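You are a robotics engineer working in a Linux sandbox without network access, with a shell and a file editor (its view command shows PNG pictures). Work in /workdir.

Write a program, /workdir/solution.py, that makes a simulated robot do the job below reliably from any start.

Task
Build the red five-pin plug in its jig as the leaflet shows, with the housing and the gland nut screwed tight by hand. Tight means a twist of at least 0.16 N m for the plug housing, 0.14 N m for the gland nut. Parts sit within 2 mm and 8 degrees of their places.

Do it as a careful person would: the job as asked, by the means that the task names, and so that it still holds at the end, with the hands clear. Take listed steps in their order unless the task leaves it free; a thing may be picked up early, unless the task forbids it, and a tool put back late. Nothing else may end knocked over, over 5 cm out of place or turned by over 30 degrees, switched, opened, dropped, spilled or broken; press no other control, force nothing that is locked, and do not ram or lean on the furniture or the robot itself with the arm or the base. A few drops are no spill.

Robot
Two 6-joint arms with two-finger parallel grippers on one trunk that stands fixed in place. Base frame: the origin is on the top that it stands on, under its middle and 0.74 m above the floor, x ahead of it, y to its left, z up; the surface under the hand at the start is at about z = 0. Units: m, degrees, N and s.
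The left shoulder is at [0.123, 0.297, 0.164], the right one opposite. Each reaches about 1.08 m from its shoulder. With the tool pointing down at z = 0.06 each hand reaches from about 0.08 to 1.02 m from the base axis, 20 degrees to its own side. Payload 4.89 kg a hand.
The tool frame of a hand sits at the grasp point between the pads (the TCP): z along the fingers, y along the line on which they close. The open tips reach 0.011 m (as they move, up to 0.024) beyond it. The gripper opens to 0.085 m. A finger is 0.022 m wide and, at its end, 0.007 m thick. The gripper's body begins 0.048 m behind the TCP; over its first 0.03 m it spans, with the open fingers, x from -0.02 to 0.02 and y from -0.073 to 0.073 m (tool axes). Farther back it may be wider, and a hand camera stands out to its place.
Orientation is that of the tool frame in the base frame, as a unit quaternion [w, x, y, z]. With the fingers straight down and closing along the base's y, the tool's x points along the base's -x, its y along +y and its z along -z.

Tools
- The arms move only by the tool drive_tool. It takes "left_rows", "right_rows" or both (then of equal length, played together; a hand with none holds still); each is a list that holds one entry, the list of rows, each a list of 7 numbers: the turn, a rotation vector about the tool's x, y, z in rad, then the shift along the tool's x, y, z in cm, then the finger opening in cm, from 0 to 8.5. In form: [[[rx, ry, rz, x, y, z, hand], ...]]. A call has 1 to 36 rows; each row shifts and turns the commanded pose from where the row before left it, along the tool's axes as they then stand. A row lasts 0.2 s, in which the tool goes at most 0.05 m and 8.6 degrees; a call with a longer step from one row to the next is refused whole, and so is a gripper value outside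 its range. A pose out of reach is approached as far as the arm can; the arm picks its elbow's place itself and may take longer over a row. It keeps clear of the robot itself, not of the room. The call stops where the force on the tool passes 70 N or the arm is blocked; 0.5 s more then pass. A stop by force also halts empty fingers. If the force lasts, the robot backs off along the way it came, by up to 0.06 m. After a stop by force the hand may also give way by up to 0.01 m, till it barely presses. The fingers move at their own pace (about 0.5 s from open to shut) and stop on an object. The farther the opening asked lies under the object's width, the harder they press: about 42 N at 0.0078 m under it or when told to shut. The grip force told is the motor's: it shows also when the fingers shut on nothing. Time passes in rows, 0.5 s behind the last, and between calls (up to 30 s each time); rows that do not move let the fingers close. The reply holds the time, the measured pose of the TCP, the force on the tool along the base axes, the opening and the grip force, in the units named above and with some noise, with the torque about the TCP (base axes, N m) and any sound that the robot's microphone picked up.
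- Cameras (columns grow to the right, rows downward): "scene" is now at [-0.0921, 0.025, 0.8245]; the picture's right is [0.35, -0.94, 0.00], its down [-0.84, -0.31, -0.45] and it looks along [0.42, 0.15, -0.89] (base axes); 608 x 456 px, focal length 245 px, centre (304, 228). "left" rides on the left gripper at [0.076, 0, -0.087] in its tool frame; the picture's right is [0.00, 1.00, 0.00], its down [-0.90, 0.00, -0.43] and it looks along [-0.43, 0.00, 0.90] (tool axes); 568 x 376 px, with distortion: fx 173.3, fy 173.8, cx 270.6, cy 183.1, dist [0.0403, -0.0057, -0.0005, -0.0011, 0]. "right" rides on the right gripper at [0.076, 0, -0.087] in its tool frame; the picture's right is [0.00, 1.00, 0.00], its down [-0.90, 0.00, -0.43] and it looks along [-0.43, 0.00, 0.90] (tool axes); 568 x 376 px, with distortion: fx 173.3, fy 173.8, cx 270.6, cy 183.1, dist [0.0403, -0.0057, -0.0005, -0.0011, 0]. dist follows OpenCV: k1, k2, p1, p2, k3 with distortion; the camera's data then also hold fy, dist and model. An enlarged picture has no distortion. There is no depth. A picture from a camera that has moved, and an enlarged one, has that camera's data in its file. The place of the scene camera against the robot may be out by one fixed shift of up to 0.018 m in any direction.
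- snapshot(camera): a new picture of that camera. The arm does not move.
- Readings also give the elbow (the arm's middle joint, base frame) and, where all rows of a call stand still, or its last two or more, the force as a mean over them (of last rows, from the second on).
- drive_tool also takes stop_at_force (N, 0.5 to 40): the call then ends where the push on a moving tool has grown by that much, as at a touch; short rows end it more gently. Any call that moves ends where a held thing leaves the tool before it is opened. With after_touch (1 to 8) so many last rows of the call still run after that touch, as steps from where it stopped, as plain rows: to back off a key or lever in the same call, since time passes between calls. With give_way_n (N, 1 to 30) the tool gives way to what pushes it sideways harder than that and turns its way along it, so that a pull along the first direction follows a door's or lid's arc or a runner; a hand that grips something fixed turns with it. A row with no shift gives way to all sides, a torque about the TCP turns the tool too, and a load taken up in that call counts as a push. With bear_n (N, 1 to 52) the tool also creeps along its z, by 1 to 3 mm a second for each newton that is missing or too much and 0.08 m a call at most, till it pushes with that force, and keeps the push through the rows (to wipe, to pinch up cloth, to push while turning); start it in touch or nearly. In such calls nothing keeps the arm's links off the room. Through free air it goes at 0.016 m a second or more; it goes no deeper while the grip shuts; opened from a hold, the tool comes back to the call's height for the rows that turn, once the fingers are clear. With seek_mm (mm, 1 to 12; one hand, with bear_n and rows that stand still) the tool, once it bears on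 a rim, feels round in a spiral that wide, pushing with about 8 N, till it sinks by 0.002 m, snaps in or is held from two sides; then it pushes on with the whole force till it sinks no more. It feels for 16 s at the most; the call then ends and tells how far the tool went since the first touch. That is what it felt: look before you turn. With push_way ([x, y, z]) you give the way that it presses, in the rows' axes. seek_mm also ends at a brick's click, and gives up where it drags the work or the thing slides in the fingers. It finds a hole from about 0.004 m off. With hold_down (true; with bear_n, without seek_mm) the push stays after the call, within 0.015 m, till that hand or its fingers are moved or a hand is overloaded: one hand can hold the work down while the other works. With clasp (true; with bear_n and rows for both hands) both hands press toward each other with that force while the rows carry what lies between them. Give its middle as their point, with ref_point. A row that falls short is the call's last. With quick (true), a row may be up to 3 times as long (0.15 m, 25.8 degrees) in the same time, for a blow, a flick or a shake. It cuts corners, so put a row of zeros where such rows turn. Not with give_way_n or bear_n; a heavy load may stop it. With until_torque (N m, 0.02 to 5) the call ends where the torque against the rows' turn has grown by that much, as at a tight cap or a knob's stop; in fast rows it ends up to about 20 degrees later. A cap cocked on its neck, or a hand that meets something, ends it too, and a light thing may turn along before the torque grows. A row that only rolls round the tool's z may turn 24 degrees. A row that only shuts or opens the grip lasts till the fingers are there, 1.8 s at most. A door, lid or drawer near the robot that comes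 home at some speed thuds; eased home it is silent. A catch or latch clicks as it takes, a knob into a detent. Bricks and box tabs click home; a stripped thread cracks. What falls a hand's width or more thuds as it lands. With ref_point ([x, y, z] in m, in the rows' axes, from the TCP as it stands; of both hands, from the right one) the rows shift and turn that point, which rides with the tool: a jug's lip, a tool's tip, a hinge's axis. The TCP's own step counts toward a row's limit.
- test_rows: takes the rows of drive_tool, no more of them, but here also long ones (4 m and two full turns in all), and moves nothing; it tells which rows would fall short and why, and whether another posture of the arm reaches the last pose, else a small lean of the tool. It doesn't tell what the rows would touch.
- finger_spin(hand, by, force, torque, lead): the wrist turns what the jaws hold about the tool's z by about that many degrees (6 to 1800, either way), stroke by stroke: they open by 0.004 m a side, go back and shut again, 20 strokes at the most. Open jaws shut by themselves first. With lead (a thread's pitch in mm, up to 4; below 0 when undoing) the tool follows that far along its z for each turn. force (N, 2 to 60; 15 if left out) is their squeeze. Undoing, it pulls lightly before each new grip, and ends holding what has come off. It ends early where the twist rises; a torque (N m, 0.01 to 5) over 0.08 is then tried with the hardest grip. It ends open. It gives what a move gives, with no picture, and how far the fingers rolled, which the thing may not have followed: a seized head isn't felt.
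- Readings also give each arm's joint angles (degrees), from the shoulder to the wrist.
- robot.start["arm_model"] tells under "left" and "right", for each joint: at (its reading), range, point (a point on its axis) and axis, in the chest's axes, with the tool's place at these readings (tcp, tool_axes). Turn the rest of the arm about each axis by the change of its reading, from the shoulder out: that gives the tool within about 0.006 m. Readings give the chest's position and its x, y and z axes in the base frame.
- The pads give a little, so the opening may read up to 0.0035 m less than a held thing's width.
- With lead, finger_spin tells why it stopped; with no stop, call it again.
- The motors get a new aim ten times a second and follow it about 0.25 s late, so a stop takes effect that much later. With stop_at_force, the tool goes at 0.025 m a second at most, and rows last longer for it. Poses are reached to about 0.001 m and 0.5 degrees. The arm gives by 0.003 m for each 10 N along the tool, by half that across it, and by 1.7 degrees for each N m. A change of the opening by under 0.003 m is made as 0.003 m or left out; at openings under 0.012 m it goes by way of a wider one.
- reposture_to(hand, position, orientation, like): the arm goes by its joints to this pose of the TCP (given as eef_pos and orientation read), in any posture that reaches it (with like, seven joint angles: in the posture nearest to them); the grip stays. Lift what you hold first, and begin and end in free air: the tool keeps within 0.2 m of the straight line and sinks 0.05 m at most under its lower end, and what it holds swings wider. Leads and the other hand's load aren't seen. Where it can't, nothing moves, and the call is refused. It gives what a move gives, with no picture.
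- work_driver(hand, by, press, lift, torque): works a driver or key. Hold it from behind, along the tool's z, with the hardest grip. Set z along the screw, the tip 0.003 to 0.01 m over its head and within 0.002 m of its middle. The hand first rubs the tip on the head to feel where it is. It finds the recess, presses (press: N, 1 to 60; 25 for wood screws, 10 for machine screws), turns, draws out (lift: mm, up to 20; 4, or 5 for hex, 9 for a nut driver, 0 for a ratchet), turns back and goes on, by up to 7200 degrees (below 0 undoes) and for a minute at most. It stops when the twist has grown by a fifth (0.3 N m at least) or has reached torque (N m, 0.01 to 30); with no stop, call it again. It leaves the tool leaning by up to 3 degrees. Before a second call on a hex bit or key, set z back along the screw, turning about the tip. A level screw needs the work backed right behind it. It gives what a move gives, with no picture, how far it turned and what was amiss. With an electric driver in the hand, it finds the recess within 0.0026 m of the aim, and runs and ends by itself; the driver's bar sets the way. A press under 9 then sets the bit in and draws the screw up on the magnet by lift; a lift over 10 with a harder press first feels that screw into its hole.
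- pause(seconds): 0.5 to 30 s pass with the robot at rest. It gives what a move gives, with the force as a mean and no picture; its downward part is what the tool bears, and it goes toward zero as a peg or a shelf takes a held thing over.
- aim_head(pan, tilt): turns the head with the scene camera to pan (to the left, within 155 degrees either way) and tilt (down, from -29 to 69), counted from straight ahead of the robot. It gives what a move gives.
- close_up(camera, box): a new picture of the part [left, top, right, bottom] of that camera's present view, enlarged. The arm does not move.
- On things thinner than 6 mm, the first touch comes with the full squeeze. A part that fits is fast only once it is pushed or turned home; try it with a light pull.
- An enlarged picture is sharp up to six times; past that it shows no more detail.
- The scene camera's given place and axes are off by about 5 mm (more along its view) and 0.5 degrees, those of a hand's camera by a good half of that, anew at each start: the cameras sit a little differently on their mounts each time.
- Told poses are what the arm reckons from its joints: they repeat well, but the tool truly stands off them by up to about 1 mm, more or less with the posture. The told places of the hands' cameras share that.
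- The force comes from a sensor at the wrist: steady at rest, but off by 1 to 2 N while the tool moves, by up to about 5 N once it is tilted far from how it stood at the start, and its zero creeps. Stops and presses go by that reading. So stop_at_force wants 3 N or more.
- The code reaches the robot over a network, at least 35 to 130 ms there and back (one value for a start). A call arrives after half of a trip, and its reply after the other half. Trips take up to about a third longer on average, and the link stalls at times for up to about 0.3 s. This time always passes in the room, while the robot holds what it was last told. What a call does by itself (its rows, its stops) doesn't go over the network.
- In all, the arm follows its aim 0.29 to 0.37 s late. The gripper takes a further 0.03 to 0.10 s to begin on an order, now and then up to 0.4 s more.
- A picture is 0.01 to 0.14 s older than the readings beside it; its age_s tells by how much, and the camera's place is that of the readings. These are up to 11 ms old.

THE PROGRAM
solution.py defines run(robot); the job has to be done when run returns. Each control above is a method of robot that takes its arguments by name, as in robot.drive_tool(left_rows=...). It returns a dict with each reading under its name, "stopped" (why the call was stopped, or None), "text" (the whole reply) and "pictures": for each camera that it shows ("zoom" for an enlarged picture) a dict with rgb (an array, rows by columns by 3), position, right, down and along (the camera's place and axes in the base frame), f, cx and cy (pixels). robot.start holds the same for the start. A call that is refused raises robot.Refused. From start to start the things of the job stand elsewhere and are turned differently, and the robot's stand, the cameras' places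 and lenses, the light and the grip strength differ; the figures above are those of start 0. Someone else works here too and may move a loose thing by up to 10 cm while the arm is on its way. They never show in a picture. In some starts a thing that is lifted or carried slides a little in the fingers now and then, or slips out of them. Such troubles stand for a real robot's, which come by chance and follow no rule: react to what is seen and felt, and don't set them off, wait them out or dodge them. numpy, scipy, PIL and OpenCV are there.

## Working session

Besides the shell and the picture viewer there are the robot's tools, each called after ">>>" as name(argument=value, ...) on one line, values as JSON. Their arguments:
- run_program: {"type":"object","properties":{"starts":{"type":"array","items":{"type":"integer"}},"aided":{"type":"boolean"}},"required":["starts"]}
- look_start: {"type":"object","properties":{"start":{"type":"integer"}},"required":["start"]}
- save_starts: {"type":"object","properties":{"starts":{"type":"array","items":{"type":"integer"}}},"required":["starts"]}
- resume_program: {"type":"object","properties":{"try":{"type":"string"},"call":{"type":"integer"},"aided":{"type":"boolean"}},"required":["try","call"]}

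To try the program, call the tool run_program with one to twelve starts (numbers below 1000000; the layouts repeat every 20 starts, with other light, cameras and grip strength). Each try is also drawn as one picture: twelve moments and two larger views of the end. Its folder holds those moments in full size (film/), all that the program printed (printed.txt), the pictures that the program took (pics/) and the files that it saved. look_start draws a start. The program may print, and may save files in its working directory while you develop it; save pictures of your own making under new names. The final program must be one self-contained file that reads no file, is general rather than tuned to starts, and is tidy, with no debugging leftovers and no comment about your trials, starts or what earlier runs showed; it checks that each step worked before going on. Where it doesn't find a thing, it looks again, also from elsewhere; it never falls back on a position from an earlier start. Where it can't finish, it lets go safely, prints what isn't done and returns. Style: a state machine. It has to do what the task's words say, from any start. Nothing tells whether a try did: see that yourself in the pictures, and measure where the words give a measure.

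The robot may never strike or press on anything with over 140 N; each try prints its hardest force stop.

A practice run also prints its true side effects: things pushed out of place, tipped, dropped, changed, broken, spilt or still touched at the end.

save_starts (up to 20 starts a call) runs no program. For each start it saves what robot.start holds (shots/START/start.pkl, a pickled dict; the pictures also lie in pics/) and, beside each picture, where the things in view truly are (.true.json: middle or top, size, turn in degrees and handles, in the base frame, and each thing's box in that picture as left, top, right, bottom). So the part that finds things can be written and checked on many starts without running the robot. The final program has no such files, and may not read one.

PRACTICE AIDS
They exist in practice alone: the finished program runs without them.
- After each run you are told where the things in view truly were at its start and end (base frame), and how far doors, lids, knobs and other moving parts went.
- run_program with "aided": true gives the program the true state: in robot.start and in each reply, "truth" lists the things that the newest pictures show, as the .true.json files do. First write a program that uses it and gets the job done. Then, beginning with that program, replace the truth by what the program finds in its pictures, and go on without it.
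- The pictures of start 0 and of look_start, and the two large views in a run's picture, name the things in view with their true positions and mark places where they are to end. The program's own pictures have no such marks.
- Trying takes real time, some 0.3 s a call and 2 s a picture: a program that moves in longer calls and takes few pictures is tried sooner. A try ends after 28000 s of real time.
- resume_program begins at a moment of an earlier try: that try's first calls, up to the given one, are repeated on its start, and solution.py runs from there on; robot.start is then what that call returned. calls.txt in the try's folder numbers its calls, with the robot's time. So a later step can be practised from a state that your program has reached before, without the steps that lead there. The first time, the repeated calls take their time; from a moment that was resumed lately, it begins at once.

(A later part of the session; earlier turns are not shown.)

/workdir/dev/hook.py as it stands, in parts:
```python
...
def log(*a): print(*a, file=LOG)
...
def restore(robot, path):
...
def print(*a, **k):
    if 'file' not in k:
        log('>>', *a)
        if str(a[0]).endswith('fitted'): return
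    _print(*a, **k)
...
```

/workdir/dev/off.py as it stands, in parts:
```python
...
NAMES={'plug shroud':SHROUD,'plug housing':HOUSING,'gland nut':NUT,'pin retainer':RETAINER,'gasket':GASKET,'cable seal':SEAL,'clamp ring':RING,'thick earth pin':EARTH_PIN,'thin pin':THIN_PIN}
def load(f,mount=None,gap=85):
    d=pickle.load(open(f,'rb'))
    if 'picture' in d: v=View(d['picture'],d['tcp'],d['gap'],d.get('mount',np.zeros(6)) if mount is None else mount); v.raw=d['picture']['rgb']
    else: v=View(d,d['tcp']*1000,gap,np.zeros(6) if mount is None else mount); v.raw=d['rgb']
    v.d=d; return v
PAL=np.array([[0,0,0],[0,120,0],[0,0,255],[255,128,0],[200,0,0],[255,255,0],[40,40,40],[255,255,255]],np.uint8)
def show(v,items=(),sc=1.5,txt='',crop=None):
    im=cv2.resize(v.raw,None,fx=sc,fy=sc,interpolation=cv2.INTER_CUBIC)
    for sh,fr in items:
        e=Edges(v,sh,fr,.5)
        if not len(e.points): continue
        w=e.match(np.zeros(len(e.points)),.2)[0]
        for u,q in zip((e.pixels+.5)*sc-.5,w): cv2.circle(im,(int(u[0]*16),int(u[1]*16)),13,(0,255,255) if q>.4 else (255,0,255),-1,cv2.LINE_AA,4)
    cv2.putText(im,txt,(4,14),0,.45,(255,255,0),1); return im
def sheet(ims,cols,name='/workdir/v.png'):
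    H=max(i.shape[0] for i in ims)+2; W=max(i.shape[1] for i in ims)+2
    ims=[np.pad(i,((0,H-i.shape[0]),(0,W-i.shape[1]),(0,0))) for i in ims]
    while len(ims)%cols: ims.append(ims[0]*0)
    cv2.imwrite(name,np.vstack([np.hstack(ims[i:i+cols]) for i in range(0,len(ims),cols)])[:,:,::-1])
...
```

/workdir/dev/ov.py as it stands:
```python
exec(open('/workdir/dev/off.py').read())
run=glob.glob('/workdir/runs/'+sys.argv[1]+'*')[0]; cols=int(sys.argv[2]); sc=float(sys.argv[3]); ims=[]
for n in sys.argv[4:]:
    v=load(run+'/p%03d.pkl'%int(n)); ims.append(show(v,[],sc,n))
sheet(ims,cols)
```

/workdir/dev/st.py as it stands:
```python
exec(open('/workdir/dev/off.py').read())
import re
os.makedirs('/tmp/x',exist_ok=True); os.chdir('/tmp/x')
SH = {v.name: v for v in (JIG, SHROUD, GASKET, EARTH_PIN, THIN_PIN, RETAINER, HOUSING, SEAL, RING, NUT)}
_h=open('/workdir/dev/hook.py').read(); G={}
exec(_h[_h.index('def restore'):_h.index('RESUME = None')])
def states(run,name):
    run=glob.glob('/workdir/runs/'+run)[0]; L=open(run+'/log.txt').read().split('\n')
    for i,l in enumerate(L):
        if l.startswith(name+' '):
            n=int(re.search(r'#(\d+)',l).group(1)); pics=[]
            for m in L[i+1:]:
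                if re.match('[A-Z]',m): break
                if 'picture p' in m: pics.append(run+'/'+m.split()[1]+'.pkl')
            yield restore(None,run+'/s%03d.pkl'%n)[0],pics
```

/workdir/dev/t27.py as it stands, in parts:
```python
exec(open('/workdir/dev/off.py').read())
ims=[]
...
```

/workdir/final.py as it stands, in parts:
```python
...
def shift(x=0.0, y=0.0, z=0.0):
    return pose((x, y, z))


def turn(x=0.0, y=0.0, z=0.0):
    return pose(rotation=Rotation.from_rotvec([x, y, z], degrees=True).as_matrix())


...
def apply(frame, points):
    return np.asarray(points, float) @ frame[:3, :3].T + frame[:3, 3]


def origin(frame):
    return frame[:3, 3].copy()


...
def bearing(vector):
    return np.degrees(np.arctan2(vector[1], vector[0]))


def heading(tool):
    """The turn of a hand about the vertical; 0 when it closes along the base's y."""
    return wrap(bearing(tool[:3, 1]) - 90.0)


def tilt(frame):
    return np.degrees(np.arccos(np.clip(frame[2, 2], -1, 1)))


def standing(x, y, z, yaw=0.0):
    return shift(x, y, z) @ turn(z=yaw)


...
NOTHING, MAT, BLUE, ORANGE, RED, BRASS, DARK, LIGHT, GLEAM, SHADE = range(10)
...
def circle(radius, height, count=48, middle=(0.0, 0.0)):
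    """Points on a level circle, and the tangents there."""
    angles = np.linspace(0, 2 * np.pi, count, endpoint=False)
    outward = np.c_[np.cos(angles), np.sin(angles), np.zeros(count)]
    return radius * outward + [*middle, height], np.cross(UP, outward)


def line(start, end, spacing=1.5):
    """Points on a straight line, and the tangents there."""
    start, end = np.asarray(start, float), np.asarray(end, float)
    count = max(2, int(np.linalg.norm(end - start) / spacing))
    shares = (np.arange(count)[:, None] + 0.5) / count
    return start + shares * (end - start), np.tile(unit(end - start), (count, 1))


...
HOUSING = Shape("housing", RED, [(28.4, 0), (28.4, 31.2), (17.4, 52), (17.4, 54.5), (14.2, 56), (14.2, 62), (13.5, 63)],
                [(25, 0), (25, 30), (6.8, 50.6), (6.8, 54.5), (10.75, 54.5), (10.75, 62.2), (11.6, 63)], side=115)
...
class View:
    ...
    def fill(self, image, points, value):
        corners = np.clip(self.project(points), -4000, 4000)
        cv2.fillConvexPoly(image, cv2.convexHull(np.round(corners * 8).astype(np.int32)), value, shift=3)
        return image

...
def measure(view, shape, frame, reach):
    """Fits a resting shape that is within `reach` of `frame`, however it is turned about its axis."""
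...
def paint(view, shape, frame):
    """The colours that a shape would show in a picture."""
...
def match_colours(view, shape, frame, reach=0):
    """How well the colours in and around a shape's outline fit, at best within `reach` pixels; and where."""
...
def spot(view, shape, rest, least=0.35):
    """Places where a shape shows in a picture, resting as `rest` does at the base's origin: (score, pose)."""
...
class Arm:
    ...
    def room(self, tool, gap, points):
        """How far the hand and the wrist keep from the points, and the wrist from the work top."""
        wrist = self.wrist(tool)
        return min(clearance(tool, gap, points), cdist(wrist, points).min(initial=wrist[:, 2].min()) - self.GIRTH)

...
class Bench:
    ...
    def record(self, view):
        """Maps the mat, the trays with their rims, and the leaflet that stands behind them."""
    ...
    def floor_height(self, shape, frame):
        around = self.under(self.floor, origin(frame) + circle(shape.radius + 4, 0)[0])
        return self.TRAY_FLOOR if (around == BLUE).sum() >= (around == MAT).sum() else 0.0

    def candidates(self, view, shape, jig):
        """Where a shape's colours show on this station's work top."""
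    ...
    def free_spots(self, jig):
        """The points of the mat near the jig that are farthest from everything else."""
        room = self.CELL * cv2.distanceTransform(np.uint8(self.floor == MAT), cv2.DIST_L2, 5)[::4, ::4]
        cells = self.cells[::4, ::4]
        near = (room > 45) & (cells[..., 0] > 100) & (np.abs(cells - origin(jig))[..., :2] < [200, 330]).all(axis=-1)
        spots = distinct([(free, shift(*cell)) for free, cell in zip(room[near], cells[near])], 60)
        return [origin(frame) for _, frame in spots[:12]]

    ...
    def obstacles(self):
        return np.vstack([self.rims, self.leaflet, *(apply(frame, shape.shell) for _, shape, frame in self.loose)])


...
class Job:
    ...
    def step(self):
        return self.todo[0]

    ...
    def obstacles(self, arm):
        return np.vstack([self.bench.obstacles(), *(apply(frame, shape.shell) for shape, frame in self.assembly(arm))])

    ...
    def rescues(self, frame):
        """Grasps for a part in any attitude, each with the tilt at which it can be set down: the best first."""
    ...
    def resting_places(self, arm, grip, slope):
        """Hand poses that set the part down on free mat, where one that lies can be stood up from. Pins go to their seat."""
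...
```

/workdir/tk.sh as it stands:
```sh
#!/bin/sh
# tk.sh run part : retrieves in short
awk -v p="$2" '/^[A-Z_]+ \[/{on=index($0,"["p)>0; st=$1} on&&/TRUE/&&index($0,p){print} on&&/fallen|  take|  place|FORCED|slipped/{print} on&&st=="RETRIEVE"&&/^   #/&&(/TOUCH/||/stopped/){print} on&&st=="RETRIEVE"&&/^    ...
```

>>> run_program(starts=[121,122,123,124,125,126,127,128], aided=true)

```text
start 121: the program ran to its end; ended at 1194 s after 414 calls; force stops 0; side effects: none; picture: runs/040_start121/film.png
truly, at the start (base frame, m): plug shroud middle [0.397, 0.157, 0.031], turned -103.0 degrees; pin retainer middle [0.449, -0.138, 0.01], turned -100.0 degrees; gasket middle [0.317, 0.176, 0.007], turned -103.0 degrees; cable seal middle [0.438, -0.202, 0.013], turned -100.0 degrees; clamp ring middle [0.429, -0.253, 0.01], turned -100.0 degrees; plug housing middle [0.416, 0.24, 0.036], turned -103.0 degrees; gland nut middle [0.337, 0.261, 0.017], turned -103.0 degrees; five-pin plug leaflet middle [0.622, -0.003, 0.133], turned -90.0 degrees; scorched tier middle [0.38, -0.54, 0.021], turned -90.0 degrees; housing tray middle [0.367, 0.208, 0.007], turned -103.0 degrees; gland tray middle [0.44, -0.192, 0.007], turned -100.0 degrees; socket tier middle [0.38, -0.64, 0.021], turned -90.0 degrees; tower lid middle [0.275, -0.54, 0.007], turned -90.0 degrees
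truly, at the end (base frame, m): plug shroud middle [0.297, 0.0, 0.039], turned -90.0 degrees; pin retainer middle [0.449, -0.138, 0.01], turned -100.0 degrees; gasket middle [0.314, 0.002, 0.057], turned -96.0 degrees; cable seal middle [0.438, -0.202, 0.013], turned -100.0 degrees; clamp ring middle [0.429, -0.253, 0.01], turned -100.0 degrees; thick earth pin middle [0.203, -0.205, 0.038], turned -122.0 degrees; thin pin middle [0.235, -0.154, 0.038], turned -122.0 degrees; thin pin middle [0.219, -0.179, 0.038], turned -122.0 degrees; thin pin middle [0.187, -0.23, 0.038], turned -122.0 degrees; thin pin middle [0.171, -0.255, 0.038], turned -122.0 degrees; plug housing middle [0.416, 0.24, 0.036], turned -103.0 degrees; gland nut middle [0.337, 0.261, 0.017], turned -103.0 degrees; housing tray middle [0.367, 0.208, 0.007], turned -103.0 degrees; electric cross screwdriver middle [0.339, 0.77, 0.159], turned -90.0 degrees; five-pin plug leaflet middle [0.622, -0.003, 0.133], turned -90.0 degrees; pin holder middle [0.203, -0.205, 0.014], turned -122.0 degrees
shroud: slipped out of the fingers
gasket: slipped out of the fingers
Stopped: too many tries to retrieve it. Not done: gasket, earth pin, thin pin, thin pin, thin pin, thin pin, retainer, housing, cable seal, clamp ring, gland nut.
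real 2875 s, pictures 88

start 122: the program ran to its end; ended at 1855 s after 808 calls; force stops 0; side effects: none; picture: runs/040_start122/film.png
truly, at the start (base frame, m): plug shroud middle [0.292, 0.161, 0.031], turned -63.0 degrees; pin retainer middle [0.358, -0.177, 0.01], turned -92.0 degrees; gasket middle [0.218, 0.124, 0.007], turned -63.0 degrees; cable seal middle [0.355, -0.242, 0.013], turned -92.0 degrees; clamp ring middle [0.353, -0.294, 0.01], turned -92.0 degrees; plug housing middle [0.253, 0.236, 0.036], turned -63.0 degrees; gland nut middle [0.178, 0.202, 0.017], turned -63.0 degrees; five-pin plug leaflet middle [0.579, -0.029, 0.133], turned -92.0 degrees; scorched tier middle [0.38, -0.54, 0.021], turned -90.0 degrees; gland tray middle [0.356, -0.232, 0.007], turned -92.0 degrees; socket tier middle [0.38, -0.64, 0.021], turned -90.0 degrees; tower lid middle [0.275, -0.54, 0.007], turned -90.0 degrees; charger tier middle [0.275, -0.64, 0.015], turned -90.0 degrees
truly, at the end (base frame, m): plug shroud middle [0.298, 0.0, 0.039], turned -90.0 degrees; pin retainer middle [0.3, -0.001, 0.071], turned -91.0 degrees; gasket middle [0.3, -0.001, 0.052], turned -64.0 degrees; cable seal middle [0.3, 0.0, 0.118], turned -73.0 degrees; clamp ring middle [0.469, -0.112, 0.013], turned 4.0 degrees; plug housing middle [0.3, 0.0, 0.087], turned -60.0 degrees; gland nut middle [0.178, 0.202, 0.017], turned -63.0 degrees; scorched tier middle [0.38, -0.54, 0.021], turned -90.0 degrees; gland tray middle [0.356, -0.232, 0.007], turned -92.0 degrees; tower lid middle [0.275, -0.54, 0.007], turned -90.0 degrees; socket tier middle [0.38, -0.64, 0.021], turned -90.0 degrees; charger tier middle [0.275, -0.64, 0.015],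 turned -90.0 degrees; pin holder middle [0.202, -0.145, 0.014], turned -78.0 degrees; housing tray middle [0.236, 0.181, 0.007], turned -63.0 degrees; electric cross screwdriver middle [0.339, 0.77, 0.159], turned -90.0 degrees
shroud: slipped out of the fingers
housing: slipped out of the fingers
cable seal: slipped out of the fingers
clamp ring: slipped out of the fingers
Stopped: too many tries to find it. Not done: clamp ring, gland nut.
real 3980 s, pictures 146

start 123: the program ran to its end; ended at 946 s after 333 calls; force stops 0; side effects: none; picture: runs/040_start123/film.png
truly, at the start (base frame, m): plug shroud middle [0.315, 0.295, 0.031], turned -77.0 degrees; pin retainer middle [0.316, -0.045, 0.01], turned -88.0 degrees; gasket middle [0.235, 0.276, 0.007], turned -77.0 degrees; cable seal middle [0.319, -0.11, 0.013], turned -88.0 degrees; clamp ring middle [0.321, -0.162, 0.01], turned -88.0 degrees; plug housing middle [0.295, 0.377, 0.036], turned -77.0 degrees; gland nut middle [0.214, 0.361, 0.017], turned -77.0 degrees; five-pin plug leaflet middle [0.512, 0.086, 0.133], turned -91.0 degrees; housing tray middle [0.266, 0.327, 0.007], turned -77.0 degrees; gland tray middle [0.318, -0.1, 0.007], turned -88.0 degrees
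truly, at the end (base frame, m): plug shroud middle [0.198, 0.1, 0.039], turned -90.0 degrees; pin retainer middle [0.316, -0.045, 0.01], turned -88.0 degrees; gasket middle [0.2, 0.101, 0.052], turned -80.0 degrees; cable seal middle [0.319, -0.11, 0.013], turned -88.0 degrees; clamp ring middle [0.321, -0.162, 0.01], turned -88.0 degrees; thick earth pin middle [0.228, 0.264, 0.009], turned 161.0 degrees; thin pin middle [0.133, -0.121, 0.038], turned -68.0 degrees; thin pin middle [0.145, -0.148, 0.038], turned -68.0 degrees; plug housing middle [0.295, 0.377, 0.036], turned -77.0 degrees; gland nut middle [0.214, 0.361, 0.017], turned -77.0 degrees; scorched tier middle [0.28, -0.44, 0.021], turned -90.0 degrees; gland tray middle [0.318, -0.1, 0.007], turned -88.0 degrees; housing tray middle [0.266, 0.327, 0.007], turned -77.0 degrees; tower lid middle [0.175, -0.44, 0.007], turned -90.0 degrees; socket tier middle [0.28, -0.54, 0.021], turned -90.0 degrees; five-pin plug leaflet middle [0.512, 0.086, 0.133], turned -91.0 degrees
earth pin: slipped out of the fingers
Stopped: too many tries to retrieve it. Not done: earth pin, thin pin, thin pin, thin pin, thin pin, retainer, housing, cable seal, clamp ring, gland nut.
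real 2508 s, pictures 76

start 124: the program ran to its end; ended at 1423 s after 551 calls; force stops 0; side effects: none; picture: runs/040_start124/film.png
truly, at the start (base frame, m): plug shroud middle [0.286, 0.244, 0.031], turned -120.0 degrees; pin retainer middle [0.285, -0.085, 0.01], turned -122.0 degrees; gasket middle [0.214, 0.286, 0.007], turned -120.0 degrees; cable seal middle [0.25, -0.14, 0.013], turned -122.0 degrees; clamp ring middle [0.223, -0.184, 0.01], turned -122.0 degrees; plug housing middle [0.327, 0.318, 0.036], turned -120.0 degrees; gland nut middle [0.258, 0.362, 0.017], turned -120.0 degrees; five-pin plug leaflet middle [0.532, 0.161, 0.133], turned -93.0 degrees; gland tray middle [0.256, -0.132, 0.007], turned -122.0 degrees
truly, at the end (base frame, m): plug shroud middle [0.248, 0.1, 0.039], turned -91.0 degrees; pin retainer middle [0.25, 0.1, 0.071], turned -90.0 degrees; gasket middle [0.25, 0.1, 0.052], turned 28.0 degrees; cable seal middle [0.25, -0.14, 0.013], turned -122.0 degrees; clamp ring middle [0.223, -0.184, 0.01], turned -122.0 degrees; thick earth pin middle [0.237, 0.1, 0.05], turned -25.0 degrees; plug housing middle [0.191, -0.011, 0.032], turned -1.0 degrees; gland nut middle [0.256, 0.363, 0.017], turned -120.0 degrees; housing tray middle [0.272, 0.302, 0.007], turned -120.0 degrees; pin holder middle [0.096, -0.046, 0.014], turned -90.0 degrees; gland tray middle [0.256, -0.132, 0.007], turned -122.0 degrees; electric cross screwdriver middle [0.289, 0.87, 0.159], turned -90.0 degrees; five-pin plug leaflet middle [0.532, 0.161, 0.133], turned -93.0 degrees
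gasket: slipped out of the fingers
earth pin: slipped out of the fingers
thin pin: slipped out of the fingers
thin pin: slipped out of the fingers
housing: slipped out of the fingers
Stopped: too many tries to find it. Not done: housing, cable seal, clamp ring, gland nut.
real 3344 s, pictures 127

start 125: the program ran to its end; ended at 1909 s after 664 calls; force stops 0; side effects: none; picture: runs/040_start125/film.png
truly, at the start (base frame, m): plug shroud middle [0.332, 0.246, 0.031], turned -113.0 degrees; pin retainer middle [0.323, -0.095, 0.01], turned -73.0 degrees; gasket middle [0.256, 0.279, 0.007], turned -113.0 degrees; cable seal middle [0.342, -0.157, 0.013], turned -73.0 degrees; clamp ring middle [0.358, -0.207, 0.01], turned -73.0 degrees; thick earth pin middle [0.134, 0.043, 0.038], turned -105.0 degrees; plug housing middle [0.364, 0.324, 0.036], turned -113.0 degrees; gland nut middle [0.29, 0.359, 0.017], turned -113.0 degrees; five-pin plug leaflet middle [0.573, 0.142, 0.133], turned -91.0 degrees; housing tray middle [0.311, 0.301, 0.007], turned -113.0 degrees; gland tray middle [0.339, -0.148, 0.007], turned -73.0 degrees; scorched tier middle [0.38, -0.44, 0.021], turned -90.0 degrees
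truly, at the end (base frame, m): plug shroud middle [0.298, 0.1, 0.039], turned -89.0 degrees; gasket middle [0.3, 0.1, 0.052], turned -127.0 degrees; cable seal middle [0.299, 0.1, 0.118], turned -172.0 degrees; plug housing middle [0.3, 0.1, 0.087], turned -145.0 degrees; gland nut middle [0.3, 0.1, 0.123], turned -111.0 degrees; scorched tier middle [0.38, -0.44, 0.021], turned -90.0 degrees; gland tray middle [0.339, -0.148, 0.007], turned -73.0 degrees; tower lid middle [0.275, -0.44, 0.007], turned -90.0 degrees; housing tray middle [0.311, 0.302, 0.007], turned -113.0 degrees; socket tier middle [0.38, -0.54, 0.021], turned -90.0 degrees; charger tier middle [0.275, -0.54, 0.015], turned -90.0 degrees; electric cross screwdriver middle [0.339, 0.87, 0.159], turned -90.0 degrees
shroud: slipped out of the fingers
shroud: slipped out of the fingers
earth pin: slipped out of the fingers
thin pin: slipped out of the fingers
retainer: slipped out of the fingers
housing: slipped out of the fingers
cable seal: slipped out of the fingers
clamp ring: slipped out of the fingers
The plug is built.
real 4399 s, pictures 127

start 126: the program ran to its end; ended at 1178 s after 471 calls; force stops 0; side effects: none; picture: runs/040_start126/film.png
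truly, at the start (base frame, m): plug shroud middle [0.3, 0.163, 0.031], turned -93.0 degrees; pin retainer middle [0.385, -0.144, 0.01], turned -91.0 degrees; gasket middle [0.218, 0.168, 0.007], turned -93.0 degrees; cable seal middle [0.384, -0.209, 0.013], turned -91.0 degrees; clamp ring middle [0.384, -0.261, 0.01], turned -91.0 degrees; plug housing middle [0.304, 0.248, 0.036], turned -93.0 degrees; gland nut middle [0.222, 0.255, 0.017], turned -93.0 degrees; five-pin plug leaflet middle [0.593, -0.033, 0.133], turned -94.0 degrees; scorched tier middle [0.38, -0.54, 0.021], turned -90.0 degrees; housing tray middle [0.262, 0.208, 0.007], turned -93.0 degrees; tower leaflet middle [0.614, -0.78, 0.133], turned -90.0 degrees; socket tier middle [0.38, -0.64, 0.021], turned -90.0 degrees; gland tray middle [0.384, -0.199, 0.007], turned -91.0 degrees
truly, at the end (base frame, m): plug shroud middle [0.298, 0.0, 0.039], turned -91.0 degrees; pin retainer middle [0.3, -0.001, 0.071], turned 89.0 degrees; gasket middle [0.3, -0.001, 0.052], turned -96.0 degrees; cable seal middle [0.3, -0.001, 0.118], turned -81.0 degrees; clamp ring middle [0.3, -0.001, 0.124], turned -102.0 degrees; plug housing middle [0.3, 0.0, 0.087], turned -171.0 degrees; gland nut middle [0.3, 0.0, 0.123], turned -94.0 degrees; scorched tier middle [0.38, -0.54, 0.021], turned -90.0 degrees; tower lid middle [0.275, -0.54, 0.007], turned -90.0 degrees; gland tray middle [0.384, -0.199, 0.007], turned -91.0 degrees; housing tray middle [0.262, 0.208, 0.007], turned -93.0 degrees; pin holder middle [0.213, -0.187, 0.014], turned -108.0 degrees; socket tier middle [0.38, -0.64, 0.021], turned -90.0 degrees; charger tier middle [0.275, -0.64, 0.015], turned -90.0 degrees
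retainer: slipped out of the fingers
housing: slipped out of the fingers
cable seal: slipped out of the fingers
The plug is built.
real 3016 s, pictures 92

start 127: the program ran to its end; ended at 1313 s after 534 calls; force stops 0; side effects: none; picture: runs/040_start127/film.png
truly, at the start (base frame, m): plug shroud middle [0.278, 0.161, 0.031], turned -75.0 degrees; pin retainer middle [0.369, -0.129, 0.01], turned -92.0 degrees; gasket middle [0.198, 0.14, 0.007], turned -75.0 degrees; cable seal middle [0.367, -0.194, 0.013], turned -92.0 degrees; clamp ring middle [0.365, -0.246, 0.01], turned -92.0 degrees; thick earth pin middle [0.168, -0.147, 0.038], turned -75.0 degrees; plug housing middle [0.255, 0.243, 0.036], turned -75.0 degrees; gland nut middle [0.175, 0.224, 0.017], turned -75.0 degrees; five-pin plug leaflet middle [0.572, 0.051, 0.133], turned -94.0 degrees; scorched tier middle [0.38, -0.54, 0.021], turned -90.0 degrees; tower lid middle [0.275, -0.54, 0.007], turned -90.0 degrees; socket tier middle [0.38, -0.64, 0.021], turned -90.0 degrees; gland tray middle [0.367, -0.184, 0.007], turned -92.0 degrees; charger tier middle [0.275, -0.64, 0.015], turned -90.0 degrees; housing tray middle [0.227, 0.192, 0.007], turned -75.0 degrees; tower leaflet middle [0.614, -0.78, 0.133], turned -90.0 degrees
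truly, at the end (base frame, m): plug shroud middle [0.298, 0.0, 0.039], turned -92.0 degrees; pin retainer middle [0.3, 0.0, 0.071], turned -92.0 degrees; gasket middle [0.3, 0.0, 0.052], turned -44.0 degrees; cable seal middle [0.3, 0.0, 0.118], turned -45.0 degrees; clamp ring middle [0.3, 0.001, 0.124], turned -94.0 degrees; plug housing middle [0.3, 0.0, 0.087], turned -76.0 degrees; gland nut middle [0.3, 0.0, 0.123], turned -68.0 degrees; scorched tier middle [0.38, -0.54, 0.021], turned -90.0 degrees; tower lid middle [0.275, -0.54, 0.007], turned -90.0 degrees; gland tray middle [0.369, -0.195, 0.007], turned -90.0 degrees; housing tray middle [0.227, 0.192, 0.007], turned -75.0 degrees; socket tier middle [0.38, -0.64, 0.021], turned -90.0 degrees; charger tier middle [0.275, -0.64, 0.015], turned -90.0 degrees; electric cross screwdriver middle [0.339, 0.77, 0.159], turned -90.0 degrees; pin holder middle [0.168, -0.147, 0.014], turned -75.0 degrees; way bar (green end pushed in: it drives in; red: o middle [0.334, 0.77, 0.108], slid to 0.005 (shut -0.005, open 0.005)
truly, parts that move: way bar (green end pushed in: it drives in; red: o slides from -5 (shut) to 5 (open) mm: 5 at the start, 5 to 5 on the way, 5 at the end
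gasket: slipped out of the fingers
thin pin: slipped out of the fingers
retainer: slipped out of the fingers
gland nut: slipped out of the fingers
The plug is built.
real 3039 s, pictures 103

start 128: the program ran to its end; ended at 1527 s after 605 calls; force stops 0; side effects: none; picture: runs/040_start128/film.png
truly, at the start (base frame, m): plug shroud middle [0.331, 0.216, 0.031], turned -62.0 degrees; pin retainer middle [0.283, -0.194, 0.01], turned -74.0 degrees; gasket middle [0.257, 0.178, 0.007], turned -62.0 degrees; cable seal middle [0.301, -0.256, 0.013], turned -74.0 degrees; clamp ring middle [0.315, -0.306, 0.01], turned -74.0 degrees; thick earth pin middle [0.153, -0.051, 0.038], turned -93.0 degrees; plug housing middle [0.29, 0.291, 0.036], turned -62.0 degrees; gland nut middle [0.216, 0.255, 0.017], turned -62.0 degrees; five-pin plug leaflet middle [0.602, 0.079, 0.133], turned -92.0 degrees; gland tray middle [0.298, -0.247, 0.007], turned -74.0 degrees; scorched tier middle [0.38, -0.54, 0.021], turned -90.0 degrees; tower lid middle [0.275, -0.54, 0.007], turned -90.0 degrees; socket tier middle [0.38, -0.64, 0.021], turned -90.0 degrees; housing tray middle [0.274, 0.235, 0.007], turned -62.0 degrees
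truly, at the end (base frame, m): plug shroud middle [0.298, 0.0, 0.039], turned -89.0 degrees; gasket middle [0.3, 0.0, 0.052], turned 148.0 degrees; cable seal middle [0.3, -0.001, 0.118], turned -172.0 degrees; clamp ring middle [0.3, -0.001, 0.124], turned -75.0 degrees; plug housing middle [0.3, 0.0, 0.087], turned 68.0 degrees; gland nut middle [0.3, 0.0, 0.123], turned -8.0 degrees; scorched tier middle [0.38, -0.54, 0.021], turned -90.0 degrees; gland tray middle [0.298, -0.247, 0.007], turned -74.0 degrees; housing tray middle [0.274, 0.236, 0.007], turned -62.0 degrees; tower lid middle [0.275, -0.54, 0.007], turned -90.0 degrees; socket tier middle [0.38, -0.64, 0.021], turned -90.0 degrees; charger tier middle [0.275, -0.64, 0.015], turned -90.0 degrees; electric cross screwdriver middle [0.339, 0.77, 0.159], turned -90.0 degrees
gasket: slipped out of the fingers
earth pin: slipped out of the fingers
retainer: slipped out of the fingers
housing: slipped out of the fingers
cable seal: slipped out of the fingers
clamp ring: slipped out of the fingers
gland nut: slipped out of the fingers
The plug is built.
real 3682 s, pictures 119
```

```bash
cd /workdir; python3 dev/sum.py 040; grep -c "leant on" runs/040*/log.txt
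```

```text
040_start121 shroud:sapXvsseRDssapclirv | gasket:sapXvsseRsseRsseseRsseRssesseseRsseseRsseRsseRsseRsseRsseRG Stopped: too many tries to retrieve it. Not done: gasket, earth pin, thin pin, thin pin
040_start122 shroud:sapXvsseRDssapclirv | retainer:sapcli~rv | housing:sapXvwv | cable seal:sapXsse(15)a(15)pclirv | clamp ring:sapXvsseRssssssesseRssesseRssessssesssseRssesesesseRssessssesssseRsseRsssssesssseRsG Stopped: too many tries to find it. Not done: clamp ring, gland nut.
040_start123 gasket:sa(30)pclirvPv | earth pin:sapXvsssssseRsseRsseRsseRsseRsseRsseRsseRsseRsseRsseRG Stopped: too many tries to retrieve it. Not done: earth pin, thin pin, thin pin, thin p
040_start124 gasket:sa(30)pXvPvPvPveRDsseapclirvPv | earth pin:sapXv | thin pin:sapXv | thin pin:sssssapXsseRclirv | housing:sapXvsseRDsseasseasseassesasseasseassesasseasseasseasseasG Stopped: too many tries to find it. Not done: housing, cable seal, clamp ring, gland nu
040_start125 shroud:sapXvsseRDsseRDXsseRDsseRDssapclirv | earth pin:sapXvsseRDsseRclirv | thin pin:sapXsseRDsseRclirv | retainer:sapXsseRDsseapclirv | housing:sapXvsseRDsseRDsseapclirwv | cable seal:sapXvsseapclirv | clamp ring:sapXvsseapclirv | gland nut:sa(15)pclirwv | The plug is built.
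040_start126 retainer:sapXvsseRDsseapclirv | housing:sapXvsseRDsseRDsseapclirwv | cable seal:sapXvsseRDsseapclirv | clamp ring:sapaa(15)pclirv | gland nut:sa(15)pclirwv | The plug is built.
040_start127 gasket:sapXvssesseseRDsseapclirv | thin pin:sapXvsseRDsseRclirv | retainer:sapXvsseapa(15)peapa(15)pape(45)a(45)pclirv | cable seal:saapclirv | clamp ring:saapclirv | gland nut:sa(15)pXsseapclirwv | The plug is built.
040_start128 gasket:sapXvsseRDsseapclirv | earth pin:sapXvsseRDsseRclirv | retainer:sapXvsseapcli~rv | housing:saaapXvsseRDssssssseapclirwv | cable seal:sapXvsseapclirv | clamp ring:sapXsseapclirv | gland nut:sa(15)pXvsseRDsseapclirwv | The plug is built.
runs/040_start121/log.txt:0
runs/040_start122/log.txt:0
runs/040_start123/log.txt:0
runs/040_start124/log.txt:0
runs/040_start125/log.txt:0
runs/040_start126/log.txt:0
runs/040_start127/log.txt:0
runs/040_start128/log.txt:0
```

```bash
cd /workdir; ./tk.sh 040_start121 gasket | head -12; echo; ./tk.sh 040_start122 "clamp ring" | head -12; echo; ./tk.sh 040_start123 "earth pin" | head -8; echo;  ./tk.sh 040_start124 housing | head -14; grep -A14 "^APPROACH \[housing" runs/040_start124/log.txt | sed -n 30,60p | grep -v miss | cut -c1-130
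```

```text
 take left [316.8 202.6 29.4] h 0 pitch 0 roll 0 shorts 0
FORCED drop
>> gasket: slipped out of the fingers
 TRUE gasket [311. 3. 60.] yaw -101.0 tilt 45 [0.03, 0.091]
 fallen 1.82 [310.4 3.4 60. ] tilt 44.1 toward 16
 take right [308.6 26.7 86.1] h 26 pitch 42 roll 10 shorts 0
g12.8 #157 366s drive r [309.4 25.7 91.3] gap 12.8 F [-0.5, 0.5, 1.8] row 3 : TOUCH
 TRUE gasket [312. 3. 60.] yaw -101.0 tilt 47 [0.028, 0.091]
 fallen 1.78 [311.4 3.2 60.1] tilt 46.2 toward 14
 take right [308.6 21.3 90. ] h 36 pitch 39 roll 21 shorts 0
g13.2 #178 434s drive r [308.8 20.1 92.5] gap 13.2 F [-0.7, 0.7, 1.9] row 6 : TOUCH
 TRUE gasket [313. 3. 59.] yaw -101.0 tilt 49 [0.027, 0.091]

 take right [ 353.7 -294.1 32.5] h 0 pitch 0 roll 0 shorts 0
FORCED drop
>> clamp ring: slipped out of the fingers
 TRUE clamp ring [ 469. -112. 13.] yaw 4.0 tilt 90 [-0.004, 0.03]
 fallen 1.82 [ 468.6 -111.9 11.3] tilt 89.5 toward 94
 fallen 0.68 [124.7 367.5 33.6] tilt 61.3 toward 134
 fallen 1.51 [ 298. -400. -9.6] tilt 82.8 toward 90
 take right [ 298.2 -381.2 27.3] h -90 pitch -33 roll 0 shorts 1
g35.6 g0.0 g36.0 fallen 0.79 [ 236.5 -190.6 73.4] tilt 81.2 toward 12
 fallen 1.80 [ 237.7 -400.3 -4.1] tilt 77.7 toward -90
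 take right [ 242. -404.7 31.7] h 87 pitch 3 roll 15 shorts 12
g36.0 g0.0 g36.0 fallen 0.69 [124.4 367.7 32.7] tilt 61.4 toward 134

 take right [121.9 -92.9 87.5] h -30 pitch 0 roll 0 shorts 0
FORCED drop
>> earth pin: slipped out of the fingers
 TRUE thick earth pin [228. 264. 9.] yaw 161.0 tilt 87 [0.001, 0.017]
 fallen 1.98 [227.8 263.5 8.8] tilt 88.0 toward 60
 fallen 1.99 [227.9 263.4 9.1] tilt 87.8 toward 60
 fallen 2.10 [227.8 263.3 9.1] tilt 87.8 toward 60
 fallen 2.17 [227.9 263.5 8.5] tilt 87.2 toward 60

 take left [326.8 318.8 41.8] h 0 pitch 0 roll 0 shorts 0
FORCED drop
>> housing: slipped out of the fingers
 TRUE plug housing [288. 330. 30.] yaw 175.0 tilt 115 [-0.017, 0.076]
 fallen 1.94 [288.5 330. 28.5] tilt 115.4 toward 40
 take left [288.7 330.1 49.3] h 40 pitch 75 roll 0 shorts 0
g66.0 g56.7 place [174.7 -1.2 23.4] h -30 pitch -40 roll 0 part tilt 0
 TRUE plug housing [191. -11. 32.] yaw -1.0 tilt 0 [0.0, 0.063]
 fallen 1.71 [191.2 -11. 31.2] tilt 0.0 toward -42
 fallen 1.69 [191. -11.1 31.5] tilt 0.1 toward 39
 fallen 1.76 [191. -11. 31.] tilt 0.1 toward 8
 fallen 0.67 [193.1 -6.3 25. ] tilt 109.1 toward 66
 fallen 1.68 [191.1 -11.2 31.1] tilt 0.1 toward 50
 fallen 1.70 [191.1 -11.1 31.2] tilt 0.0 toward 176
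SEARCH [housing] #395 real 1933 cpu 394
EXAMINE [housing] #395 real 1933 cpu 394
--
APPROACH [housing] #405 real 2078 cpu 436
      plan right heading 0 lean 0 shorts 0
   #407 932s drive r [190.7 -10.8 113.4] gap 85.3 F [0.2, 0.4, 0.4] Tz 0.03  
   picture p082 at [190.8 -11.   31.5]
SEARCH [housing] #408 real 2086 cpu 437
   #410 935s drive r [241.6 -10.6 340.1] gap 85.3 F [-0.4, 0.3, 0.0] Tz 0.02  
   picture p083 at [190.8 -11.    0. ]
      seen clamp ring 2.59 [ 221.7 -184.9    4. ] yaw 0.0 tilt 0.0
      seen housing 2.04 [190.4 -11.2   0. ] yaw 0.0 tilt 0.0
      seen cable seal 2.19 [ 249.5 -140.9    4. ] yaw 0.0 tilt 0.0
      seen clamp ring 1.81 [ 374.3 -306.2    0. ] yaw 0.0 tilt 0.0
      leads [[201.0, -12.0, 30.0]]
SEARCH [housing] #411 real 2099 cpu 442
--
APPROACH [housing] #421 real 2286 cpu 489
      plan right heading 0 lean 0 shorts 0
   #423 984s drive r [190.8 -10.7 113. ] gap 85.3 F [0.2, 0.3, 0.7] Tz 0.01  
   picture p087 at [190.9 -10.9  31.5]
SEARCH [housing] #424 real 2293 cpu 490
   #426 989s drive r [216.   32.8 340.6] gap 85.3 F [-0.1, -0.1, 0.3] Tz 0.0  
   picture p088 at [190.9 -10.9   0. ]
      seen housing 2.01 [191.3 -11.7   0. ] yaw 0.0 tilt 0.0
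      seen cable seal 2.11 [ 250.6 -141.7    4. ] yaw 0.0 tilt 0.0
      leads [[186.0, -4.0, 30.0]]
```

```bash
cd /workdir; g(){ grep -A14 "^EXAMINE \[$2" runs/$1/log.txt | grep -m3 -o "picture p[0-9]*" | sed 's/picture p0*//' | tr '\n' ' '; }; python3 dev/ov.py 040_start121 3 0.7 $(g 040_start121 gasket); cp v.png v1.png; python3 dev/ov.py 040_start122 3 0.7 $(g 040_start122 clamp); cp v.png v2.png; python3 dev/ov.py 040_start123 3 0.7 $(g 040_start123 earth); cp v.png v3.png; python3 dev/ov.py 040_start124 3 0.7 82 83 87; python3 -c "
import cv2,numpy as np
I=[cv2.imread('/workdir/v%s.png'%k) for k in ('1','2','3','')]; w=min(i.shape[1] for i in I); cv2.imwrite('/workdir/v.png',np.vstack([i[:,:w] for i in I]))"
```

```text
(no output)
```

View /workdir/v.png

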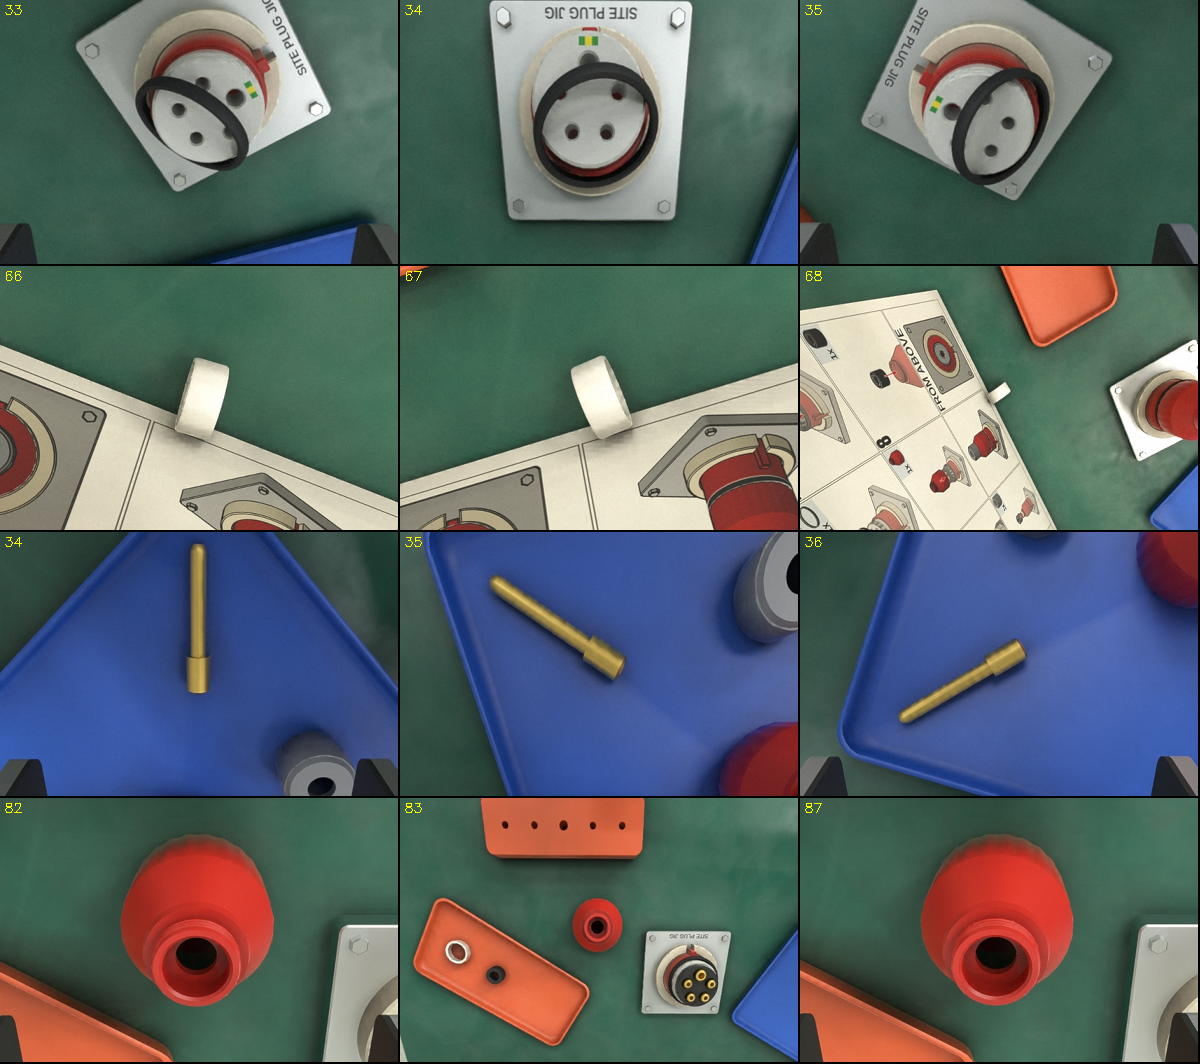

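```bash
cd /workdir; cat > dev/t28.py <<'E'
exec(open('/workdir/dev/st.py').read())
def hd(t): return '%s h%.0f p%.0f r%.0f' % (origin(t).round().astype(int), heading(t), np.degrees(np.arcsin(t[2, 0])), np.degrees(np.arcsin(t[2, 1])))
j=restore(None,'/workdir/runs/040_start124/s405.pkl')[0]; v=load('/workdir/runs/040_start124/p082.pkl')
print([(s,origin(f)) for s,f in spot(v,HOUSING,shift(z=2),.2)]); j.bench.record(v)
for s,f in j.bench.candidates(v,HOUSING,j.jig): g,sup=measure(v,HOUSING,f,3.0); print(s,origin(f),origin(g),sup)
g=standing(191,-11,0); print(match_colours(v,HOUSING,g),measure(v,HOUSING,g,1)[1])
sheet([show(v,[(HOUSING,g)],1),PAL[v.colours]],2)
for run,name,k in (('040_start123','earth pin',0),('040_start122','clamp ring',0)):
    j=[j for j,p in states(run,'RETRIEVE') if j.step.shape.name==name][k]; sh=j.step.shape
    middle=apply(j.target.frame,sh.middle); axis=j.target.frame[:3,2]
    frame = standing(*middle, bearing(axis)) @ turn(y=tilt(j.target.frame)) @ shift(*-sh.middle)
    frame = shift(z=max(0, j.bench.floor_height(sh, shift(*middle)) - apply(frame, sh.points)[:, 2].min())) @ frame
    t=time.time(); R=j.rescues(frame); print(run,len(R),time.time()-t, 'head',apply(frame,[0,0,60]),'jig',origin(j.jig))
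    print(np.array(j.bench.free_spots(j.jig)).round().tolist())
    print([(s.shape.name,round(s.score,1),origin(s.frame).round().tolist()) for s in j.bench.loose])
    for k,(choice,arm,tool,grip,slope) in enumerate(R[:3]+[r for r in R if r[0][-1]][:3]):
        P=j.resting_places(arm,grip,slope); print('  ',arm.side,hd(tool),slope,'room %.1f'%arm.room(tool,j.step.width+9,j.obstacles(arm)),[hd(p) for p in P])
E
python3 dev/t28.py
```

```text
[(0.3273888826370239, array([192.53, -10.28,   2.  ]))]
(0.3373919427394867, array([0, 0])) 0.6580081471311454
040_start123 16 4.015697002410889 head [241.04 286.41   9.93] jig [199.83  99.91  11.67]
[[330.0, 150.0, 0.0], [340.0, 90.0, 0.0], [110.0, 210.0, 0.0], [190.0, -230.0, 0.0], [200.0, -30.0, 0.0], [110.0, 280.0, 0.0], [110.0, -230.0, 0.0], [210.0, -90.0, 0.0], [370.0, 200.0, 0.0]]
[('housing', 2.4, [294.0, 376.0, 4.0]), ('gland nut', 2.6, [213.0, 360.0, 4.0]), ('clamp ring', 2.6, [321.0, -161.0, 4.0]), ('retainer', 1.8, [316.0, -44.0, 4.0]), ('cable seal', 2.0, [319.0, -110.0, 4.0]), ('thin pin', 2.5, [99.0, -37.0, 4.0]), ('thin pin', 2.4, [111.0, -65.0, 4.0]), ('thin pin', 2.4, [133.0, -121.0, 4.0]), ('thin pin', 2.4, [145.0, -148.0, 4.0]), ('thin pin', 1.6, [248.0, 297.0, 4.0])]
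   left [225 258  31] h60 p-12 r0 88 room 12.8 ['[340  96  27] h-90 p-12 r0', '[330 156  27] h-90 p-12 r0', '[110 204  27] h90 p-12 r0', '[ 190 -224   27] h-90 p-12 r0']
   left [217 244  31] h60 p-2 r0 88 room 5.9 ['[340 112  27] h-90 p-2 r0', '[330 172  27] h-90 p-2 r0', '[110 188  27] h90 p-2 r0', '[ 190 -208   27] h-90 p-2 r0']
   left [219 248  31] h60 p8 r0 88 room 6.2 ['[340 108  27] h-90 p8 r0', '[330 168  27] h-90 p8 r0', '[110 192  27] h90 p8 r0', '[ 190 -212   27] h-90 p8 r0']
   left [225 258  31] h60 p-12 r0 88 room 12.8 ['[340  96  27] h-90 p-12 r0', '[330 156  27] h-90 p-12 r0', '[110 204  27] h90 p-12 r0', '[ 190 -224   27] h-90 p-12 r0']
   left [217 244  31] h60 p-2 r0 88 room 5.9 ['[340 112  27] h-90 p-2 r0', '[330 172  27] h-90 p-2 r0', '[110 188  27] h90 p-2 r0', '[ 190 -208   27] h-90 p-2 r0']
   left [219 248  31] h60 p8 r0 88 room 6.2 ['[340 108  27] h-90 p8 r0', '[330 168  27] h-90 p8 r0', '[110 192  27] h90 p8 r0', '[ 190 -212   27] h-90 p8 r0']
040_start122 0 9.08228325843811 head [464.98 -58.28  13.7 ] jig [299.96   0.    10.95]
[[430.0, 330.0, 0.0], [420.0, 270.0, 0.0], [480.0, 290.0, 0.0], [370.0, 320.0, 0.0], [220.0, -310.0, 0.0], [490.0, -320.0, 0.0], [420.0, 200.0, 0.0], [410.0, 80.0, 0.0], [420.0, 20.0, 0.0], [410.0, -60.0, 0.0], [160.0, -300.0, 0.0], [170.0, 330.0, 0.0]]
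[('gland nut', 2.5, [176.0, 202.0, 4.0])]
```

View /workdir/v.png

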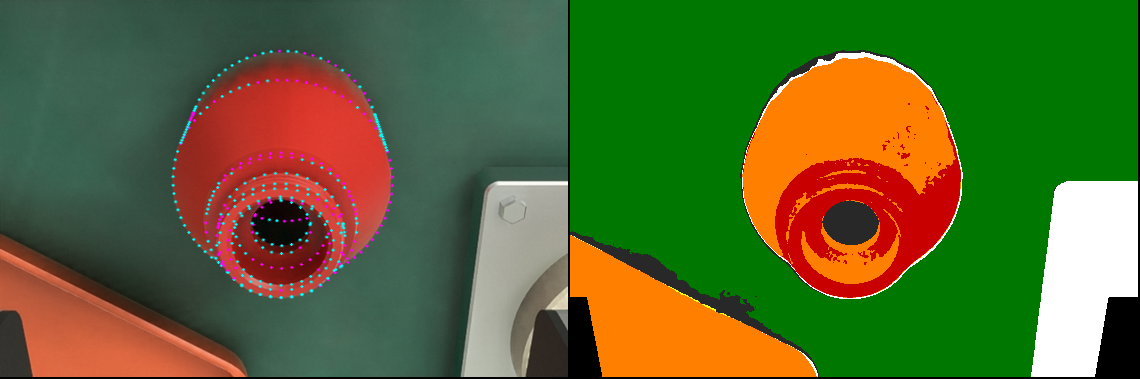

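```bash
cd /workdir; cat > dev/t29.py <<'E'
exec(open('/workdir/dev/off.py').read())
from multiprocessing import Pool
def one(f):
    try: d=pickle.load(open(f,'rb'))
    except Exception: return []
    if 'picture' not in d or not d.get('truth'): return []
    T=[t for t in d['truth'] if t['name'] in ('plug housing','plug shroud','gland tray','pin holder') and (t.get('tilt') or 0)<3]
    if not T: return []
    v=load(f); r,g,b=np.moveaxis(np.log(v.rgb+4),-1,0); warm,cool=r-g,b-g; out=[]
    mat=v.colours==MAT; m=(np.median(warm[mat]),np.median(cool[mat])) if mat.sum()>3000 else (np.nan,np.nan)
    for t in T:
        c=np.array(t['centre'])*1000
        if t['name'].startswith('plug'):
            sh=NAMES[t['name']]; fr=shift(c[0],c[1],c[2]-sh.height/2); mask=paint(v,sh,fr)==RED
            kind='red_mat' if fr[2,3]<2 else 'red_tray' if fr[2,3]<6 else 'red_jig'
        else:
            mask=v.fill(np.zeros(warm.shape,np.uint8),apply(standing(*c,t['yaw']),[(x,y,0) for x in(-70,70) for y in (-18,18)]),1)>0; kind='orange'
        mask=(cv2.erode(np.uint8(mask),np.ones((5,5)))>0)&(warm>.4)&(v.colours!=NOTHING)
        if mask.sum()>300: out.append((f,kind,m,np.percentile(warm[mask],[10,50,90]),np.percentile(cool[mask],[10,50,90]),np.c_[warm[mask],cool[mask],r[mask]][np.random.permutation(mask.sum())[:60]]))
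    return out
fs=[f for r in ('02[5-9]','03[0-8]','040') for f in glob.glob(f'/workdir/runs/{r}_*/p*.pkl')]
cv2.setNumThreads(1); R=[x for o in Pool(4).map(one,fs,20) for x in o]; pickle.dump(R,open('/tmp/red.pkl','wb')); print(len(fs),len(R))
im=np.full((700,1400,3),255,np.uint8); C=dict(orange=(255,140,0),red_mat=(0,140,0),red_tray=(0,0,255),red_jig=(200,0,0))
def px(w,c,o=0): return int(o+(w-.3)*350),int(350-c*500)
for o in (0,700):
    for c in np.arange(-.6,.61,.1): cv2.line(im,px(.3,c,o),px(2.2,c,o),(220,220,220)); cv2.putText(im,'%.1f'%c,px(.3,c,o),0,.4,(0,0,0))
    for w in np.arange(.5,2.3,.25): cv2.line(im,px(w,-.7,o),px(w,.7,o),(220,220,220)); cv2.putText(im,'%.2f'%w,px(w,-.68,o),0,.4,(0,0,0))
for i in np.random.permutation(len(R)):
    f,k,m,w,c,P=R[i]; cv2.circle(im,px(w[1],c[1]),2,C[k],-1)
    for p in P[:15]: cv2.circle(im,px(p[0],p[1],700),1,C[k],-1)
cv2.imwrite('/workdir/v.png',im[:,:,::-1])
E
nproc; time python3 dev/t29.py
```

```text
2
4549 3452
real	2m44.143s
user	4m24.195s
sys	0m49.591s
```

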